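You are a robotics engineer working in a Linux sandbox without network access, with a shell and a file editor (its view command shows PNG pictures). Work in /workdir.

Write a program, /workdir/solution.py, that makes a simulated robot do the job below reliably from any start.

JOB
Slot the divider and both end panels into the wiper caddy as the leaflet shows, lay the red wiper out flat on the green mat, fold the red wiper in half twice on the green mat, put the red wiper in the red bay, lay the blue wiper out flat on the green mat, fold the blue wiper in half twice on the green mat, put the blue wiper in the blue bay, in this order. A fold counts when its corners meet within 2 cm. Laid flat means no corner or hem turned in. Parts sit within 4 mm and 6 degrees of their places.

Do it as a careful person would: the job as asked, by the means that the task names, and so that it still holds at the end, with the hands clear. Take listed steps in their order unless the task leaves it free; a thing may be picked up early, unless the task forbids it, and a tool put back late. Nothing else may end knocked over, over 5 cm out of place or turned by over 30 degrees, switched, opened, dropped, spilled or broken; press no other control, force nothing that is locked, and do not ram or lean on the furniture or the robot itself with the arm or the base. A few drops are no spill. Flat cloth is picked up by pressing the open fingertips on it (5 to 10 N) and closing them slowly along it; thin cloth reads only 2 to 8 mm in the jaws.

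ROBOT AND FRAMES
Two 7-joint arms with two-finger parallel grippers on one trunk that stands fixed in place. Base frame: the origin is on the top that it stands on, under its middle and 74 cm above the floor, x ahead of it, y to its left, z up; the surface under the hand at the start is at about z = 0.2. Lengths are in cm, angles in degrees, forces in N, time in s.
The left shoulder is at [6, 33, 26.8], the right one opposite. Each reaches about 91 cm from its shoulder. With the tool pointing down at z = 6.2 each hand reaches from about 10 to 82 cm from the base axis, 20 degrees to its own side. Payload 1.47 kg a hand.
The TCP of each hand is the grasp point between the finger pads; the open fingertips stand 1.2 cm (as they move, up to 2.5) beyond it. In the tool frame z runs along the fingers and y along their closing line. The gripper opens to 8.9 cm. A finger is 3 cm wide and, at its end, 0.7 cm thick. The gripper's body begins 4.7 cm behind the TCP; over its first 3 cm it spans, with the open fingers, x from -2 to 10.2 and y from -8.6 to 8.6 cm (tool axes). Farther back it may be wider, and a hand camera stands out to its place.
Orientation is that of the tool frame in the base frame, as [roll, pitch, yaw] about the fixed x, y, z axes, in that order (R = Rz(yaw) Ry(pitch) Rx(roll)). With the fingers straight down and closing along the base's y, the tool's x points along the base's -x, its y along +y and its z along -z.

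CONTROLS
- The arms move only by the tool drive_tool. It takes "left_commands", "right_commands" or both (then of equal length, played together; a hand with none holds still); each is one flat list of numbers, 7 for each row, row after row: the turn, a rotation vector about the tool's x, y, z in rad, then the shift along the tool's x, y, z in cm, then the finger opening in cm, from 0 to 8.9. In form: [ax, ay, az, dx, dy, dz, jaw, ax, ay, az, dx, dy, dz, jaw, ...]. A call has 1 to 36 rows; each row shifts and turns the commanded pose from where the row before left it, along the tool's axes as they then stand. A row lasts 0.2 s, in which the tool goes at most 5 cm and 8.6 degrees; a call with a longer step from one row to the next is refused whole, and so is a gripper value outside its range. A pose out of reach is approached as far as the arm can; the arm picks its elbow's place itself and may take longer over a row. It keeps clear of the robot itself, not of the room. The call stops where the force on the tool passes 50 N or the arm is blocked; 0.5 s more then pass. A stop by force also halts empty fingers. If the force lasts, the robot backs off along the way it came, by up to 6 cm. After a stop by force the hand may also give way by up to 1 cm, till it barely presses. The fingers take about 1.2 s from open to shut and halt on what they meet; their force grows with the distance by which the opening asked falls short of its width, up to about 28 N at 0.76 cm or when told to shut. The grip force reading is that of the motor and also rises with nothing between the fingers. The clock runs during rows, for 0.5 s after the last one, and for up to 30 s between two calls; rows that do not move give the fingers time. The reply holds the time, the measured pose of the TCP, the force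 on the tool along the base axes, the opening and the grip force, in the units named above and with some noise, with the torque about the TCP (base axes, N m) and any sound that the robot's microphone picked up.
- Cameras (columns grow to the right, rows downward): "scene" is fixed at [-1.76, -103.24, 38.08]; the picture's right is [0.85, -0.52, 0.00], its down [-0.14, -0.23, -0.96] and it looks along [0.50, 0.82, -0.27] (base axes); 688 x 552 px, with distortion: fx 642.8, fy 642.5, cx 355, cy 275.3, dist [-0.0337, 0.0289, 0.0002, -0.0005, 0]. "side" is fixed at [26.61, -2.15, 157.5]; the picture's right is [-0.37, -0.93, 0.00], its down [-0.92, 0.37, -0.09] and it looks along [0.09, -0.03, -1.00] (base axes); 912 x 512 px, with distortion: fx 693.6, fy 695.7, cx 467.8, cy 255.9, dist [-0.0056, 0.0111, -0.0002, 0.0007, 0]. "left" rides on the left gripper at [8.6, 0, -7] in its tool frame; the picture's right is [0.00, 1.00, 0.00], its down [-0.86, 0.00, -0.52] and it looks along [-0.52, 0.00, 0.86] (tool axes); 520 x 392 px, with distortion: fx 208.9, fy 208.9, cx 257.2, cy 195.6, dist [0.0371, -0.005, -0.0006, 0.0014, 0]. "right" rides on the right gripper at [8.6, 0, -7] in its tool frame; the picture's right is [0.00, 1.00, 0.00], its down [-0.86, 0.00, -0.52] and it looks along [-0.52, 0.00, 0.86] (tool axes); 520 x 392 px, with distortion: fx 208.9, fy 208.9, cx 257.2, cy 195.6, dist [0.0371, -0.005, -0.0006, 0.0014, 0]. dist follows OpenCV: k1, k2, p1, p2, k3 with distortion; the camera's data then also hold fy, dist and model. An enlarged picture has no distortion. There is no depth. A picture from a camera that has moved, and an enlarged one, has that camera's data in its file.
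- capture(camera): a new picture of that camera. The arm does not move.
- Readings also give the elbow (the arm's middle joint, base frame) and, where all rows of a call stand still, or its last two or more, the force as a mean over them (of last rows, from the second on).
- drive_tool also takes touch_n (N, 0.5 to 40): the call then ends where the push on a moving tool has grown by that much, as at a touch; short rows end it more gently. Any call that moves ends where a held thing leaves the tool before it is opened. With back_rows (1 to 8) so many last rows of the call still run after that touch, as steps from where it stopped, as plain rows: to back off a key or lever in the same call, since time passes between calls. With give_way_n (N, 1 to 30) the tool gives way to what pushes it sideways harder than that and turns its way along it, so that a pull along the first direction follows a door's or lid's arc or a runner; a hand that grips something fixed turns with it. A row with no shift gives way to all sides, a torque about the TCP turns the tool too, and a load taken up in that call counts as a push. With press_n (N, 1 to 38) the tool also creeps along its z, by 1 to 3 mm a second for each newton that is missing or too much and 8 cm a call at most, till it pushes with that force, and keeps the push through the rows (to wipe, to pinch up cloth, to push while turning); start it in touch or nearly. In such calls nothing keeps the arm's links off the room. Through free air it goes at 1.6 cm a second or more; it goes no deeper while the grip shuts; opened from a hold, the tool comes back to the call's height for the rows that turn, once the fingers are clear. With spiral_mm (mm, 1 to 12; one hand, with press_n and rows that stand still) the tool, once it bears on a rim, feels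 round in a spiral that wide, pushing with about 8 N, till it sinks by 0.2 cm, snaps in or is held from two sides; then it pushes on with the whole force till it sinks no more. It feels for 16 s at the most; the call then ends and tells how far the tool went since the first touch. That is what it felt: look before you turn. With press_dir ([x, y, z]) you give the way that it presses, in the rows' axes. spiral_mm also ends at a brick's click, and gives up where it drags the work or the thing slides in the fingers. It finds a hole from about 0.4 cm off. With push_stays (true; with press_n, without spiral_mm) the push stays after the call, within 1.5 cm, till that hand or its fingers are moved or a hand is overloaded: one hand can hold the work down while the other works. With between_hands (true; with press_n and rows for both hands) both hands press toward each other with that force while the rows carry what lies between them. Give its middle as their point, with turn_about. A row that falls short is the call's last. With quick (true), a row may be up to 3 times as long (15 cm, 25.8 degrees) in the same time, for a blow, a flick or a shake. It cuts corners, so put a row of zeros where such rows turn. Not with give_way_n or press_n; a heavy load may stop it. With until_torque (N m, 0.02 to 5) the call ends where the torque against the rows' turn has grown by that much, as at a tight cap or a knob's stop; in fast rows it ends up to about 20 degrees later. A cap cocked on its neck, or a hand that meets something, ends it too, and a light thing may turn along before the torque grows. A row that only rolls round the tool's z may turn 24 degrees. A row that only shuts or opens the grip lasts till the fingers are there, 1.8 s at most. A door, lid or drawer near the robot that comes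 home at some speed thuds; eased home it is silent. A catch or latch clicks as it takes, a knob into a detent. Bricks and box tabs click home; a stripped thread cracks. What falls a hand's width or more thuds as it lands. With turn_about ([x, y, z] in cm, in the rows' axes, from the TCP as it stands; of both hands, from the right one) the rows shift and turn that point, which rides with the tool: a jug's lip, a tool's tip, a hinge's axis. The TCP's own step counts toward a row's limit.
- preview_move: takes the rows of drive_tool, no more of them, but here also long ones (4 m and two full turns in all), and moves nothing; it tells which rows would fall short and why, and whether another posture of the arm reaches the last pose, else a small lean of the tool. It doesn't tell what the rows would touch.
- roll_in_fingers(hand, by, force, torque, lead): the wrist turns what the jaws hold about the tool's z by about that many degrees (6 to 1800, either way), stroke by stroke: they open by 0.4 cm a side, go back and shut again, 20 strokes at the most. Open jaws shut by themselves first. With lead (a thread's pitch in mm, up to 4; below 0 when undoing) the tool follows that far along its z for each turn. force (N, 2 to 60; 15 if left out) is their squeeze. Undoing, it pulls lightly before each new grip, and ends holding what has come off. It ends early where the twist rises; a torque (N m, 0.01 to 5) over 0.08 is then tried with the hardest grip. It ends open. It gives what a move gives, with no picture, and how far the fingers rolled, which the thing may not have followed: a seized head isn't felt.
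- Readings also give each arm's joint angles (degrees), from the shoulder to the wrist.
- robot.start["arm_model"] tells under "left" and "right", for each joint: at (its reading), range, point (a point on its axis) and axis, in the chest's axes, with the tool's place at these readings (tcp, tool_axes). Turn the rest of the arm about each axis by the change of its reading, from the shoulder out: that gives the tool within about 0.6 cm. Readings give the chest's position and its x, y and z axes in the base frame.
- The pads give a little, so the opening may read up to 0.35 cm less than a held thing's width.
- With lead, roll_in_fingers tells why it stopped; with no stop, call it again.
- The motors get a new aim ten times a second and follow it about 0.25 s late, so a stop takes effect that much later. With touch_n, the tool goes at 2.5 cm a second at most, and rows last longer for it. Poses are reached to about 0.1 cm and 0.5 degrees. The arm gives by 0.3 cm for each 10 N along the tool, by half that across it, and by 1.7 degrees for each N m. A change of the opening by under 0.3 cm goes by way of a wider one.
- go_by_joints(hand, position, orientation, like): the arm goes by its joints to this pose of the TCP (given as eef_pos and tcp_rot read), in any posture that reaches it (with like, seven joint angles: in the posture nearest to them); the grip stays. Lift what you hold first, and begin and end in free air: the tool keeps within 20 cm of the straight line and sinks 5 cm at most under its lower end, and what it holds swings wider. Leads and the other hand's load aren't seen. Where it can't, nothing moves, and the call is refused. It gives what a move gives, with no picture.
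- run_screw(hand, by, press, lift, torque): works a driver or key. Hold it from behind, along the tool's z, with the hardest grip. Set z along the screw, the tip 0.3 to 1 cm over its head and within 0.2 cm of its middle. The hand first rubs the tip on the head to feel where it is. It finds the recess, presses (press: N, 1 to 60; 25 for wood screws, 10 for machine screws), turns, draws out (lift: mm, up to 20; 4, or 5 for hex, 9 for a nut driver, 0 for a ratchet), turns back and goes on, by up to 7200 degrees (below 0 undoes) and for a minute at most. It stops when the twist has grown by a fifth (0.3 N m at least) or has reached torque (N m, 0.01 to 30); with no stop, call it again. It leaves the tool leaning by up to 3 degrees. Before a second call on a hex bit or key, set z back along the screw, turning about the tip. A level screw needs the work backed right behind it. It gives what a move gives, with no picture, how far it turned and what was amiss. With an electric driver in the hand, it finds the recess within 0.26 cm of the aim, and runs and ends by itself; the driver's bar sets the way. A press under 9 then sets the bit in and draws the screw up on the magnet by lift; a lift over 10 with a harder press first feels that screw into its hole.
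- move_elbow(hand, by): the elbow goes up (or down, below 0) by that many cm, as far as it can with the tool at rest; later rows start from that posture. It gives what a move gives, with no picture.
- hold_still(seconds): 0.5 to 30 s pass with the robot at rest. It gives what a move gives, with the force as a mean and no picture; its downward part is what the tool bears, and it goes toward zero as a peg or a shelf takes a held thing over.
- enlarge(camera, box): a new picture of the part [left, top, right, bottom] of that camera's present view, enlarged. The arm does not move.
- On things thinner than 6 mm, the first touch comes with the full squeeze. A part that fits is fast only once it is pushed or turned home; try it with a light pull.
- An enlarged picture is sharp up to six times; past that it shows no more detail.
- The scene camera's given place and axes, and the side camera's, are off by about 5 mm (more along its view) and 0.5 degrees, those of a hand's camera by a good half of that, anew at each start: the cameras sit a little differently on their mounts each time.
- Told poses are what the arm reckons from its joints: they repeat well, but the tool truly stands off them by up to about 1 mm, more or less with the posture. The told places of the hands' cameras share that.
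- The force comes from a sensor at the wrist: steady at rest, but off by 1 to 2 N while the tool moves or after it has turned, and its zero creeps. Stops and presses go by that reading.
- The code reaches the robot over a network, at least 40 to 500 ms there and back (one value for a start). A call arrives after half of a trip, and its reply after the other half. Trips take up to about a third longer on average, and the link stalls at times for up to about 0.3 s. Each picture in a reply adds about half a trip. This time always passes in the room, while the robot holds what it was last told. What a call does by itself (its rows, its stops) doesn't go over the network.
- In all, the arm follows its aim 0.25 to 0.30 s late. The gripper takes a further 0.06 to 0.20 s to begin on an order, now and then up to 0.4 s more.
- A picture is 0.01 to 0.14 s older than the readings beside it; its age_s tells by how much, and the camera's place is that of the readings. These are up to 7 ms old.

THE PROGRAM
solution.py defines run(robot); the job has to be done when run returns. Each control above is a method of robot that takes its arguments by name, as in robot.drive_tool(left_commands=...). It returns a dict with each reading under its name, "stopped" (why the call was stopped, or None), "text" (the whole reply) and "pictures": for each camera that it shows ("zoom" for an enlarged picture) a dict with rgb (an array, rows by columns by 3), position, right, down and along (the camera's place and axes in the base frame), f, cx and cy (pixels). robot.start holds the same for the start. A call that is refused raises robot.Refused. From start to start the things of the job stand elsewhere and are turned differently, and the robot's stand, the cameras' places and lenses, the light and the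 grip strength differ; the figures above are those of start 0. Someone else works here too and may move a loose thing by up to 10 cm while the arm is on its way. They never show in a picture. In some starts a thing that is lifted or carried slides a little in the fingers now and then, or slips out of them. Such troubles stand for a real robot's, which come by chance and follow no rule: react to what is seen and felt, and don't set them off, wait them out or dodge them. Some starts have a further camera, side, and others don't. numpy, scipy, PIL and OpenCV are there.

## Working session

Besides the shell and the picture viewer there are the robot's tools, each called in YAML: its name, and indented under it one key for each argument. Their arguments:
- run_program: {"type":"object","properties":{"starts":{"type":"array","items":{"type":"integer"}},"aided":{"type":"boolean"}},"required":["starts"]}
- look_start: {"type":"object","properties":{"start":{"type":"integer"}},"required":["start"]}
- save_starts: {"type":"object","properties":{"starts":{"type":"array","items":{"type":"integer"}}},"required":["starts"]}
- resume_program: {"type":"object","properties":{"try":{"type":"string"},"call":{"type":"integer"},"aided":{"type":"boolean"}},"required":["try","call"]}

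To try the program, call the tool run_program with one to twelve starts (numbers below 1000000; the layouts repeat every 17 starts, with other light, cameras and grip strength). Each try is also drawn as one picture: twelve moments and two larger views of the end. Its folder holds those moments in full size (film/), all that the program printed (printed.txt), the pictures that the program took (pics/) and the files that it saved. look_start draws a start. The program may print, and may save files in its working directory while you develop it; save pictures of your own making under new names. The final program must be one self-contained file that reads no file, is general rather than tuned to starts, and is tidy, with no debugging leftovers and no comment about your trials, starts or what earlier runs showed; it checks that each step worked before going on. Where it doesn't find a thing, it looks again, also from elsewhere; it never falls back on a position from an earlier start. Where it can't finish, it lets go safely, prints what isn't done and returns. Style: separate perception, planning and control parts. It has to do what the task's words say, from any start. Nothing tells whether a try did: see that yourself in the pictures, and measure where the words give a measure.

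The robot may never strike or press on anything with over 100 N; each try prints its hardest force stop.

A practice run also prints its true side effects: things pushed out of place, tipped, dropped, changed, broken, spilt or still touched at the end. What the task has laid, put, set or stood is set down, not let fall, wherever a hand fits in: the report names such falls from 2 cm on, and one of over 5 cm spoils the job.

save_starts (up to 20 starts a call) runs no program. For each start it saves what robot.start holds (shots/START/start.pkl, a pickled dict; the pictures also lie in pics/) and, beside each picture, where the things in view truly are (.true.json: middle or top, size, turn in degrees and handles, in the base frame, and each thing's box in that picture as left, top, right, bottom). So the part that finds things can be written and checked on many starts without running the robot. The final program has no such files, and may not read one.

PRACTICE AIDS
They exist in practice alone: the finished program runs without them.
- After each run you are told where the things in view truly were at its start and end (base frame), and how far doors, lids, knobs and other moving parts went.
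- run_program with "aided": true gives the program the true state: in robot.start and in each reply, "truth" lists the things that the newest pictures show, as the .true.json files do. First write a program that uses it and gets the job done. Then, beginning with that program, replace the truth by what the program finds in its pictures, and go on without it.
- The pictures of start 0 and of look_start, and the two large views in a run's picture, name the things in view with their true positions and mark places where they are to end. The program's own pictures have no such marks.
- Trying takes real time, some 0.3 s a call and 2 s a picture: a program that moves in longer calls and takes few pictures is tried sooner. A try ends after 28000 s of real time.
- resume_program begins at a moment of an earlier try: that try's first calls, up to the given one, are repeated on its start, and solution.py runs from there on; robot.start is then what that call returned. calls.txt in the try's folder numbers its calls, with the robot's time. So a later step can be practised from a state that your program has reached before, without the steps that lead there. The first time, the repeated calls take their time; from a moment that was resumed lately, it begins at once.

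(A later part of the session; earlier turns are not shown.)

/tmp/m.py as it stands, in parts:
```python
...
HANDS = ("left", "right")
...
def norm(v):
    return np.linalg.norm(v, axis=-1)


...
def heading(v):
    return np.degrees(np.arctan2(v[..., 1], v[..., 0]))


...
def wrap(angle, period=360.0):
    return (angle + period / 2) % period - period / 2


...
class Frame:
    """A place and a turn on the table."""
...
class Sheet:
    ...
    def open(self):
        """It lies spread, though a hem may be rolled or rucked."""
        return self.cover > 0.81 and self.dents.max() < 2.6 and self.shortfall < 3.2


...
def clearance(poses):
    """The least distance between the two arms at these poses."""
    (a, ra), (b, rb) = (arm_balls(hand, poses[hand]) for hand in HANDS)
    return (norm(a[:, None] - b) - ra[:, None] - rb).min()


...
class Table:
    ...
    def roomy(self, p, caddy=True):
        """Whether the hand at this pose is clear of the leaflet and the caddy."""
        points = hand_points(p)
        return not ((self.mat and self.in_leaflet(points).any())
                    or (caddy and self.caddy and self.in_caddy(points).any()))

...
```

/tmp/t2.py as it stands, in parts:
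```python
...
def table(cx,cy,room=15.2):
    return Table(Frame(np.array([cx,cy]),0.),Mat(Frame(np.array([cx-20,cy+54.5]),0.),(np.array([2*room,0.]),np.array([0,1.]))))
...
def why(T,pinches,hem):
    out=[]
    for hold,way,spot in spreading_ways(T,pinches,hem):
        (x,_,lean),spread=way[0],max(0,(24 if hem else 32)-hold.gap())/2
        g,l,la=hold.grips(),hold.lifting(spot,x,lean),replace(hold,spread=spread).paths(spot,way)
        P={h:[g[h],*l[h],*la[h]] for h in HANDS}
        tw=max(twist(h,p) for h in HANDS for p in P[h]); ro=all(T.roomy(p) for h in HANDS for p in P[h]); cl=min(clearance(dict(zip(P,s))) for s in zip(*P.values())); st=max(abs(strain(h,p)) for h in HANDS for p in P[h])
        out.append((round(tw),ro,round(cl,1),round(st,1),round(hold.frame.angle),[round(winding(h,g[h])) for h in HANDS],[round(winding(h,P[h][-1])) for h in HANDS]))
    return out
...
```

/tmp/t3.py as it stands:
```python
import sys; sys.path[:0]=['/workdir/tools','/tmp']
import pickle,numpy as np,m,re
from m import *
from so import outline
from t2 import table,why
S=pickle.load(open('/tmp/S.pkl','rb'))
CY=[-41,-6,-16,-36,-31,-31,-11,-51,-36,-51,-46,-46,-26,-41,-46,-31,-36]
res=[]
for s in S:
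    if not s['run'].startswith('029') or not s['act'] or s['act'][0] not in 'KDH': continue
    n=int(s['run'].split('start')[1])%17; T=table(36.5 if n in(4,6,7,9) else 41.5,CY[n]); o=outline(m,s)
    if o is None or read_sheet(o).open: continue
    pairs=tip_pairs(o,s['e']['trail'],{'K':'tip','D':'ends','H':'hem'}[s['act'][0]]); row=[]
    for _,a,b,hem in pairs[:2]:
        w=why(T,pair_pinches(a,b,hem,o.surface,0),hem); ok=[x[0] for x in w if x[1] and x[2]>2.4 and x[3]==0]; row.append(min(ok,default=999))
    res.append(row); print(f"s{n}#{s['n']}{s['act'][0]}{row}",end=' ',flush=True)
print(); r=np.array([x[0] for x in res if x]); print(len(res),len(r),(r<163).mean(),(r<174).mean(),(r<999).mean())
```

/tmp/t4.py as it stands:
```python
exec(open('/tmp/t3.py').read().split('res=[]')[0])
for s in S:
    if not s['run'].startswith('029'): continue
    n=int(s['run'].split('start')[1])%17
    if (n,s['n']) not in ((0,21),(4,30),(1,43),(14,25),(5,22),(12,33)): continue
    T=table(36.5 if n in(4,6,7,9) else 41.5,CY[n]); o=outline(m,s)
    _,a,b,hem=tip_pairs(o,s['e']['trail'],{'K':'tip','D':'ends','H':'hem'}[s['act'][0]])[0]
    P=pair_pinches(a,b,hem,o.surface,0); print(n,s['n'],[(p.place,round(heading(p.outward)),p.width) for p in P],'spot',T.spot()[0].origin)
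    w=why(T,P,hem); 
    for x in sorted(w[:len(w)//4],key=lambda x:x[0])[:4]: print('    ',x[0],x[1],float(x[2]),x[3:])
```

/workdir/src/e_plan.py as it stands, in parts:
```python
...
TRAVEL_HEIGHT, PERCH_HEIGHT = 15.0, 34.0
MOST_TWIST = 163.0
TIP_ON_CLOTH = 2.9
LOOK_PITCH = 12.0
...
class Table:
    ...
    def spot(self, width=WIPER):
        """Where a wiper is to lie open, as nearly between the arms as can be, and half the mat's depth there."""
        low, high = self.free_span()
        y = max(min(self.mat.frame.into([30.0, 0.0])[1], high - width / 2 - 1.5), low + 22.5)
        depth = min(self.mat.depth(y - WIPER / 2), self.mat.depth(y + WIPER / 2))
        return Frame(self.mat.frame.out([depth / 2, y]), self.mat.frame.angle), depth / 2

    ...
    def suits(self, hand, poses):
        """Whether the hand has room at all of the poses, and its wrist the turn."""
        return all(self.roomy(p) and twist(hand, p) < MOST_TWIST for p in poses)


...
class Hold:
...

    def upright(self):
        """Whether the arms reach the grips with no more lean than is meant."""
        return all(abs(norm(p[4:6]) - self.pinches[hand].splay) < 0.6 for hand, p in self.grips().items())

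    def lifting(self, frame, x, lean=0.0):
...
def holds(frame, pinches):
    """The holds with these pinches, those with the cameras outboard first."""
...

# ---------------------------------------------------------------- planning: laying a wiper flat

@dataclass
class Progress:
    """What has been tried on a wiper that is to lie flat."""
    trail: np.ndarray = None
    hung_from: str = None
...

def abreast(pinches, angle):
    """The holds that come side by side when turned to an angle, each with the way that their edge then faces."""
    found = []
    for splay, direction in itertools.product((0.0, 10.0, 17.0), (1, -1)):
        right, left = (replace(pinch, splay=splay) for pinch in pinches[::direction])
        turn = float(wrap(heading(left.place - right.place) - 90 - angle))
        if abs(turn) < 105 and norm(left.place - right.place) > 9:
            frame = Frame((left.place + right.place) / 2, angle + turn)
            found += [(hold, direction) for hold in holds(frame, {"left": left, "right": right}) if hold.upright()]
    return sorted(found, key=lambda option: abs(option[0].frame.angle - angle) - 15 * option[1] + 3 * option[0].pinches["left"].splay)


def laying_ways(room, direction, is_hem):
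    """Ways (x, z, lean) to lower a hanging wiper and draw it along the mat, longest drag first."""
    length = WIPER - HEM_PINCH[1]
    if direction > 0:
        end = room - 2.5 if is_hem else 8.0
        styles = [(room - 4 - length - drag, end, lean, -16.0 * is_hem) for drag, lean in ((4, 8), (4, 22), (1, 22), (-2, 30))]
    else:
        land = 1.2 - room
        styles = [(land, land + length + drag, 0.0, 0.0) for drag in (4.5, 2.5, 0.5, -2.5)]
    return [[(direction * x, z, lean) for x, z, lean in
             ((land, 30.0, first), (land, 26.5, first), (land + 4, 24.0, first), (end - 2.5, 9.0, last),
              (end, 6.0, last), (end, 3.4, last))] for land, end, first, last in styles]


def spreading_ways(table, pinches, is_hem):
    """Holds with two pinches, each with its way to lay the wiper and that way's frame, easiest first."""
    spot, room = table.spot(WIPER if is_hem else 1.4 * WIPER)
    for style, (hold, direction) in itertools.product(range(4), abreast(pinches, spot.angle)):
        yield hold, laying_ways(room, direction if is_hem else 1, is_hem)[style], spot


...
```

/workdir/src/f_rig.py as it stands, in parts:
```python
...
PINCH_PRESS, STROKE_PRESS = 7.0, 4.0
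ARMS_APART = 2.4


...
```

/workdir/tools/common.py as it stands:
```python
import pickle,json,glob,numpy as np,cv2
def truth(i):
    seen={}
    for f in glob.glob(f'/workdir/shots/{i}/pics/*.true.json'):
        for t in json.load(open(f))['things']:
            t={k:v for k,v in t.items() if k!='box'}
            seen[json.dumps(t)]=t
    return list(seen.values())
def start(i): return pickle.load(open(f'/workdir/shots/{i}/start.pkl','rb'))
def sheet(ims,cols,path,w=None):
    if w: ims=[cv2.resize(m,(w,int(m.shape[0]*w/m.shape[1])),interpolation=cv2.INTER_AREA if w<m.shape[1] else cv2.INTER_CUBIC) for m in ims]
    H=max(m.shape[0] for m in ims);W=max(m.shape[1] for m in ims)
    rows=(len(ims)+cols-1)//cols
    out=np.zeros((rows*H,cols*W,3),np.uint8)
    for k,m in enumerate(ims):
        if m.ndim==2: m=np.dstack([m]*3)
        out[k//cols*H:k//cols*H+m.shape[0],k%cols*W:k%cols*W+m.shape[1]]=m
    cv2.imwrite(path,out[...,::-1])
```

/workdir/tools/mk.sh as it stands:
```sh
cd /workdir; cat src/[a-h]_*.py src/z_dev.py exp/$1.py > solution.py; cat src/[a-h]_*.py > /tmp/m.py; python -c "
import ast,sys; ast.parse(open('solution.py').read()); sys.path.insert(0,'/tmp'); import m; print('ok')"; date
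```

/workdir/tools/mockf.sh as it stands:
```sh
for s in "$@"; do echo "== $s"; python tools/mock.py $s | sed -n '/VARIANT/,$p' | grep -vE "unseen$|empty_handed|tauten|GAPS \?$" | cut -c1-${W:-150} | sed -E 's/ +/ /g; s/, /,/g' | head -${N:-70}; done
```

```bash
cd /tmp && python - <<'E'
s=open('t2.py').read()
s=s.replace("out.append((round(tw),ro,round(cl,1),round(st,1),","out.append((round(tw),ro,round(cl,1),round(st,1),hold.pinches['left'].splay,[(h[0],k,'C' if T.roomy(p,False) else 'L') for h in HANDS for k,p in enumerate(P[h]) if not T.roomy(p)],[int(clearance(dict(zip(P,s)))) for s in zip(*P.values())],")
open('t2.py','w').write(s)
s=open('t4.py').read().replace('[:4]: print','[:6]: print').replace("x[3:]","*x[4:]"); open('t4.py','w').write(s)
E
python t4.py
```

```text
0 21 [(array([31.9, -6.9]), -138, 4.2), (array([ 45.6, -22.6]), -54, 4.4)] spot [36.7 -1.8]
     134 False 3.6 10.0 [('r', 0, 'L')] [3, 4, 6, 8, 8, 11, 11, 11, 11, 11, 11] 41 [9, -21] [-29, 134]
     134 False 5.5 17.0 [('r', 0, 'L'), ('r', 1, 'L')] [5, 6, 9, 11, 11, 14, 14, 14, 14, 14, 14] 41 [9, -21] [-29, 134]
     135 True 1.2 0.0 [] [1, 2, 3, 4, 4, 7, 7, 7, 7, 7, 7] 41 [9, -22] [-29, 135]
     237 True 8.0 0.0 [] [8, 8, 10, 10, 10, 13, 13, 13, 13, 13, 13] 41 [-171, -22] [-209, 135]
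     237 False 11.4 10.0 [('r', 0, 'L')] [11, 12, 14, 15, 15, 18, 18, 18, 18, 18, 18] 41 [-171, -21] [-209, 134]
     238 False 11.8 17.0 [('r', 0, 'L'), ('r', 1, 'L')] [11, 13, 16, 19, 19, 22, 22, 22, 22, 22, 22] 41 [-171, -21] [-209, 134]
1 43 [(array([37.7, 18.5]), -129, 4.2), (array([44.1, 12.5]), -75, 4.4)] spot [36.7 25.8]
4 30 [(array([32.4,  1.6]), -135, 4.2), (array([ 39.9, -14.1]), -125, 4.2)] spot [31.7  0.8]
     115 True -2.0 0.0 [] [0, 0, 0, -2, -2, 1, 1, 1, 1, 1, 1] 25 [5, -115] [-14, -40]
     116 True -1.4 10.0 [] [0, 0, 0, -1, -1, 4, 4, 4, 4, 3, 3] 25 [5, -116] [-14, -41]
     116 True 0.5 17.0 [] [2, 2, 1, 0, 0, 6, 6, 6, 6, 4, 4] 25 [5, -116] [-14, -41]
     139 False 3.9 10.0 [('r', 0, 'L'), ('r', 9, 'C'), ('r', 10, 'C')] [3, 4, 4, 5, 5, 11, 11, 11, 11, 10, 10] 25 [5, 64] [-14, 139]
     139 False 6.6 17.0 [('r', 0, 'L'), ('r', 1, 'L'), ('r', 9, 'C'), ('r', 10, 'C')] [6, 6, 7, 7, 7, 14, 14, 14, 12, 11, 11] 25 [5, 64] [-14, 139]
     140 False 0.4 0.0 [('r', 10, 'C')] [0, 0, 1, 1, 1, 7, 7, 7, 7, 7, 7] 25 [5, 65] [-14, 140]
5 22 [(array([47.4, 14.9]), 130, 4.2), (array([34.5,  0.1]), 139, 4.2)] spot [36.7  0.8]
     117 True -4.7 0.0 [] [-4, -4, -4, -4, -4, 0, 0, 0, 0, 0, 0] -41 [-117, 0] [-39, -35]
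     117 True -1.0 10.0 [] [0, 0, 0, 0, 0, 3, 3, 3, 3, 3, 3] -41 [-117, 0] [-39, -36]
     117 True 1.9 17.0 [] [2, 2, 1, 1, 1, 6, 6, 6, 6, 6, 6] -41 [-117, 0] [-40, -36]
     140 False 10.2 17.0 [('l', 0, 'L'), ('l', 1, 'L')] [10, 10, 10, 10, 10, 14, 14, 14, 14, 14, 14] -41 [63, 0] [140, -36]
     141 False 3.6 0.0 [('l', 0, 'L')] [3, 3, 3, 3, 3, 7, 7, 7, 7, 7, 7] -41 [63, 0] [141, -35]
     141 False 7.3 10.0 [('l', 0, 'L'), ('l', 1, 'L')] [7, 7, 7, 7, 7, 11, 11, 11, 11, 11, 11] -41 [63, 0] [141, -36]
12 33 [(array([46.2, 21.9]), 126, 4.4), (array([38.8,  8.1]), 139, 4.2)] spot [36.7  5.8]
     128 True -4.1 0.0 [] [-1, -1, -3, -4, -4, 0, 0, 0, 0, 0, 0] -28 [-128, 3] [-47, -29]
     129 True -4.9 10.0 [] [-1, -1, -3, -4, -4, 3, 3, 3, 3, 2, 2] -28 [-129, 3] [-48, -30]
     129 True -2.1 17.0 [] [0, 0, -1, -2, -2, 6, 6, 6, 6, 5, 5] -28 [-129, 3] [-48, -30]
     132 False 2.6 10.0 [('l', 0, 'L')] [2, 2, 3, 3, 3, 11, 11, 11, 11, 11, 11] -28 [51, 3] [132, -30]
     132 False 5.3 17.0 [('l', 0, 'L'), ('l', 1, 'L')] [5, 5, 6, 6, 6, 14, 14, 14, 14, 13, 13] -28 [51, 3] [132, -30]
     133 False -1.1 0.0 [('l', 0, 'L')] [-1, 0, 0, 0, 0, 7, 7, 7, 7, 7, 7] -28 [52, 3] [133, -29]
14 25 [(array([40.9, -4.6]), -156, 4.2), (array([ 48.6, -23. ]), -147, 4.2)] spot [36.7 -6.8]
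     110 False -4.5 0.0 [('r', 0, 'L')] [-3, -3, -4, -4, -4, 0, 0, 0, 0, 0, 0] 23 [-19, -110] [-29, -48]
     111 False -0.7 10.0 [('r', 0, 'L')] [0, 0, 0, 0, 0, 3, 3, 3, 3, 2, 2] 23 [-19, -111] [-30, -49]
     111 False 2.2 17.0 [('r', 0, 'L')] [2, 2, 2, 2, 2, 6, 6, 6, 6, 5, 5] 23 [-19, -111] [-30, -49]
     131 False 7.5 10.0 [('r', 0, 'L')] [7, 7, 7, 7, 7, 11, 11, 11, 11, 11, 11] 23 [-19, 69] [-30, 131]
     131 False 10.4 17.0 [('r', 0, 'L'), ('r', 1, 'L')] [10, 10, 10, 10, 10, 14, 14, 14, 14, 13, 13] 23 [-19, 69] [-30, 131]
     132 False 3.9 0.0 [('r', 0, 'L')] [3, 3, 3, 3, 3, 7, 7, 7, 7, 7, 7] 23 [-19, 70] [-29, 132]
```

```bash
cd /workdir && python - <<'E'
p='src/e_plan.py'; s=open(p).read()
def rep(a,b):
    global s
    assert s.count(a)==1,(s.count(a),a); s=s.replace(a,b)
a=s.index('def abreast'); b=s.index('def laying_ways')
s=s[:a]+'''def abreast(table, pinches, angle):
    """The holds that come side by side when turned to an angle, each with the way that their edge then faces."""
    found = []
    for splays, direction in itertools.product(SPLAYS, (1, -1)):
        right, left = (replace(pinch, splay=splay) for pinch, splay in zip(pinches[::direction], splays))
        turn = float(wrap(heading(left.place - right.place) - 90 - angle))
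        if abs(turn) < 105 and norm(left.place - right.place) > 9:
            frame = Frame((left.place + right.place) / 2, angle + turn)
            found += [(abs(turn) - 15 * direction + 2 * np.abs(splays).sum(), hold, direction)
                      for hold in holds(frame, {"left": left, "right": right}) if hold.fits(table)]
    return [option[1:] for option in sorted(found, key=lambda option: option[0])]


'''+s[b:]
rep('abreast(pinches, spot.angle)','abreast(table, pinches, spot.angle)')
rep('''    def upright(self):
        """Whether the arms reach the grips with no more lean than is meant."""
        return all(abs(norm(p[4:6]) - self.pinches[hand].splay) < 0.6 for hand, p in self.grips().items())
''','''    def fits(self, table):
        """Whether the hands have room at the grips, and reach them with no more lean than is meant."""
        grips = self.grips()
        return (all(abs(norm(p[4:6]) - abs(self.pinches[hand].splay)) < 0.6 and table.suits(hand, [p]) for hand, p in grips.items())
                and clearance(grips) > ARMS_APART)
''')
s=s.replace('hold.upright()','hold.fits(table)')
rep('MOST_TWIST = 163.0\n','MOST_TWIST, ARMS_APART = 163.0, 2.4\n')
rep('''# ---------------------------------------------------------------- planning: laying a wiper flat

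''','''# ---------------------------------------------------------------- planning: laying a wiper flat

SPLAYS = ((0, 0), (12, 0), (0, 12), (12, 12), (21, 0), (0, 21), (21, -9), (-9, 21), (19, 19))


''')
rep('end = room - 2.5 if is_hem else 8.0','end = room - 2.5 if is_hem else 5.5')
open(p,'w').write(s)
p='src/f_rig.py'; s=open(p).read()
rep('ARMS_APART = 2.4\n','')
open(p,'w').write(s)
E
sh tools/mk.sh g1; cd /tmp; time python t3.py; cd /workdir; N=200 sh tools/mockf.sh 0 | grep -E "pair|lay_from|TROUBLE|end;|Error|choose"
```

```text
ok
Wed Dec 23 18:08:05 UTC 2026
s0#19K[63] s0#21D[124, 134] s0#34H[74, 244] s0#37H[66, 999] s0#39H[66, 244] s1#31K[34] s1#33D[85, 96] s1#35K[68] s1#37D[128, 999] s1#41K[98] s1#43D[999, 74] s1#45H[86, 105] s2#20K[77] s2#22D[102, 123] s3#22K[46] s3#24D[131, 999] s3#26K[999, 55] s3#28D[129, 129] s3#30H[66, 131] s4#19K[90] s4#21D[139, 999] s4#26K[] s4#28K[45] s4#30D[127, 127] s4#32H[] s4#35H[] s4#38K[94] s4#40D[139, 137] s4#42H[143] s5#20K[54] s5#22D[131, 134] s5#24K[129, 47] s5#26D[131, 130] s5#28D[125, 999] s5#30D[131] s5#34H[145, 140] s5#36H[999, 66] s6#24K[87] s6#26D[87, 156] s6#28H[93, 97] s6#30H[226, 94] s6#37K[999, 83] s6#39D[999, 87] s6#41H[] s6#43H[999, 93] s9#20K[57] s9#22D[117, 156] s12#19K[71] s12#22D[120, 127] s12#24H[999, 999] s12#27H[126, 222] s12#29H[] s12#33D[999, 139] s12#35H[258] s12#37D[112, 139] s12#39K[54] s12#41D[999, 135] s12#43K[55] s12#45D[139, 999] s12#51K[54] s12#53D[140, 999] s14#23K[38] s14#25D[123, 123] s14#27H[74, 70] s16#19K[92] s16#21D[105, 131] s16#42H[67, 999] s16#44H[138, 88] s16#46H[73, 999] 
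69 64 0.828125 0.828125 0.859375
 184.0 > lay_from_tip red
 209.6 pair D at [[36.4,10.2],[36.4,-20.3]] off ['?','?'] w [4.4,4.4] lays 0
 242.2 pair H at [[30.4,-0.9],[43.9,-16.9]] off ['?','?'] w [4.2,4.4] lays 0
 308.4 choose_fold frame [23.0,-1.8] 0 {'left': (0.0,137),'right': (0.0,133)}
 356.0 choose_fold frame [35.7,12.0] -90 {'left': (12.0,-136),'right': (12.0,50)}
 450.2 > lay_from_tip blue
 484.8 pair D at [[36.4,-20.4],[36.4,10.2]] off ['?','?'] w [4.4,4.4] lays 0
 521.6 pair H at [[43.9,13.3],[30.5,-2.7]] off ['?','?'] w [4.4,4.2] lays 0
 603.0 choose_fold frame [23.0,-1.8] 0 {'left': (0.0,139),'right': (0.0,134)}
 650.4 choose_fold frame [35.8,12.0] -90 {'left': (12.0,-136),'right': (12.0,50)}
 740.4 end; real 11
real	2m22.577s
user	2m21.017s
sys	0m0.452s
```

```bash
cd /workdir; (N=300 sh tools/mockf.sh 1 7 | grep -E "==|pair|lay_from|TROUBLE|end;|Error|choose|stroke|File|Stopped" | cut -c1-110) ; OV=1.2 N=60 W=190 sh tools/mockf.sh 9 | grep -E "==|TROUBLE|end;|Error|stack|stroke|File"; BAD=1 N=90 sh tools/mockf.sh 0 | grep -E "==|TROUBLE|end;|Error|stow|File"
```

```text
== 1
 244.8 > lay_from_tip red
 275.6 pair D at [[36.6,45.2],[36.6,14.5]] off ['?','?'] w [4.4,4.4] lays 0
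 312.8 pair H at [[43.6,40.7],[30.3,24.9]] off ['?','?'] w [4.4,4.2] lays 0
 355.0 stroke True [([42.6,14.0],[5.4,-0.6]),([42.5,37.4],[5.4,0.6])]
 360.6 choose_fold frame [23.0,25.8] 0 {'left': (0.0,78),'right': (0.0,-24)}
 402.6 choose_fold frame [36.0,4.3] 90 {'right': (15.0,-117),'left': (15.0,27)}
 498.4 > lay_from_tip blue
 534.8 pair D at [[36.4,14.6],[36.4,45.2]] off ['?','?'] w [4.4,4.4] lays 0
 572.0 pair H at [[43.6,40.7],[30.2,24.9]] off ['?','?'] w [4.4,4.2] lays 0
 614.0 stroke True [([24.3,36.3],[-3.5,0.4]),([24.3,15.1],[-3.5,-0.4])]
 636.2 stroke True [([44.4,13.9],[3.6,-0.4]),([44.4,37.3],[3.6,0.4])]
 648.6 choose_fold frame [23.0,25.8] 0 {'left': (0.0,77),'right': (0.0,-23)}
 692.4 choose_fold frame [36.0,4.3] 90 {'right': (15.0,-117),'left': (15.0,27)}
 787.6 end; real 11
== 7
 162.2 > lay_from_tip red
 193.0 pair D at [[31.4,0.1],[31.4,-30.6]] off ['?','?'] w [4.4,4.4] lays 0
 229.6 pair H at [[26.7,-11.1],[40.2,-27.1]] off ['?','?'] w [4.2,4.4] lays 0
 275.2 stroke True [([38.9,-23.6],[6.3,-0.8]),([38.9,-0.1],[6.3,0.8])]
 286.2 choose_fold frame [18.0,-11.9] -0 {'left': (0.0,152),'right': (0.0,117)}
 333.4 choose_fold frame [30.8,5.3] -90 {'left': (12.0,-120),'right': (12.0,47)}
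 424.2 > lay_from_tip blue
 461.6 pair D at [[31.4,-30.5],[31.4,0.4]] off ['?','?'] w [4.4,4.4] lays 0
 503.6 pair H at [[26.8,-11.2],[40.2,-27.0]] off ['?','?'] w [4.2,4.4] lays 0
 548.0 stroke True [([44.2,-22.4],[1.9,-0.2]),([44.2,-1.3],[1.9,0.2])]
 559.6 choose_fold frame [18.0,-11.9] -0 {'left': (0.0,152),'right': (0.0,118)}
 606.8 choose_fold frame [30.7,5.3] -90 {'left': (12.0,-120),'right': (12.0,47)}
 694.2 end; real 10
== 9
== 0
 399.6 > stow red
 443.8 > unstow red
 681.6 > stow red
 725.8 > unstow red
```

```bash
cd /workdir; OV=1.2 python tools/mock.py 9 | tail -12 | cut -c1-200;  OV=1.2 N=80 W=190 sh tools/mockf.sh 0 | grep -E "==|TROUBLE|end;|Error|stack|stroke|File" | head -14
```

```text
 516.2   look_over_mat [16.5, 3.5] -0.0 room 16.0 spot [32.5, -11.8] [('divider', 0.56, [26.7, -29.4])]
 521.4       joints r [0.0, 0.0, 0.0, 0.0, 0.0, 0.0, 34.2] 4.0s
 528.0   look_over_mat [16.5, 3.5] -0.0 room 16.0 spot [32.5, -11.8] [('divider', 0.67, [27.1, -29.2])]
 529.0       joints r [0.0, 0.0, 0.0, 0.0, 0.0, 0.0, -54.3] 4.0s
 536.4       joints r [0.0, 0.0, 0.0, 0.0, 0.0, 0.0, -136.0] 4.0s
 542.6   look_over_mat [16.5, 3.5] -0.0 room 15.9 spot [32.4, -11.8] [('divider', 0.61, [26.7, -29.4])]
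 542.6   TROUBLE in insert no standing end panel was found
 542.6 > let_go
 546.8   is_seated #78 False score 0.21 off [0.85, 1.75] 0.8 caddy [36.52, -50.99] -0.0 TRUE [] None
 546.8 > let_go
 548.2 end; real 31

== 0
 293.0 stroke True [([42.6,-13.4],[5.9,-0.7]),([42.6,10.0],[5.9,0.7])]
 356.0 stroke True [([38.0,9.6],[2.3,-0.0]),([37.8,-13.1],[2.4,-0.0])]
 371.4 stroke True [([38.0,9.5],[2.3,-0.0]),([37.9,-13.3],[2.3,-0.0])]
 426.6 stroke False [([38.9,-3.3],[-0.0,-1.9]),([29.9,-3.2],[-0.0,-1.9])]
 433.8 stroke True [([38.9,-3.3],[-0.0,-1.9])]
 441.0 stroke True [([29.9,-3.2],[-0.0,-1.9])]
 443.6 stroke False [([38.9,-3.3],[-0.0,-1.9]),([30.0,-3.2],[-0.0,-1.9])]
 450.8 stroke True [([38.9,-3.3],[-0.0,-1.9])]
 458.0 stroke True [([30.0,-3.2],[-0.0,-1.9])]
 627.8 stroke True [([24.6,8.7],[-3.5,0.4]),([24.6,-12.4],[-3.5,-0.4])]
 652.8 stroke True [([44.4,-13.7],[3.8,-0.5]),([44.4,9.8],[3.8,0.5])]
 711.6 stroke True [([38.0,9.6],[2.3,-0.0]),([37.9,-13.1],[2.3,-0.0])]
 727.0 stroke True [([38.1,9.5],[2.2,-0.0]),([37.9,-13.3],[2.2,-0.0])]
```

```bash
cd /workdir; sh tools/mk.sh g1; mkdir -p old/src_031; cp src/*.py old/src_031/
```

```text
ok
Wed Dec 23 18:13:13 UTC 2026
```

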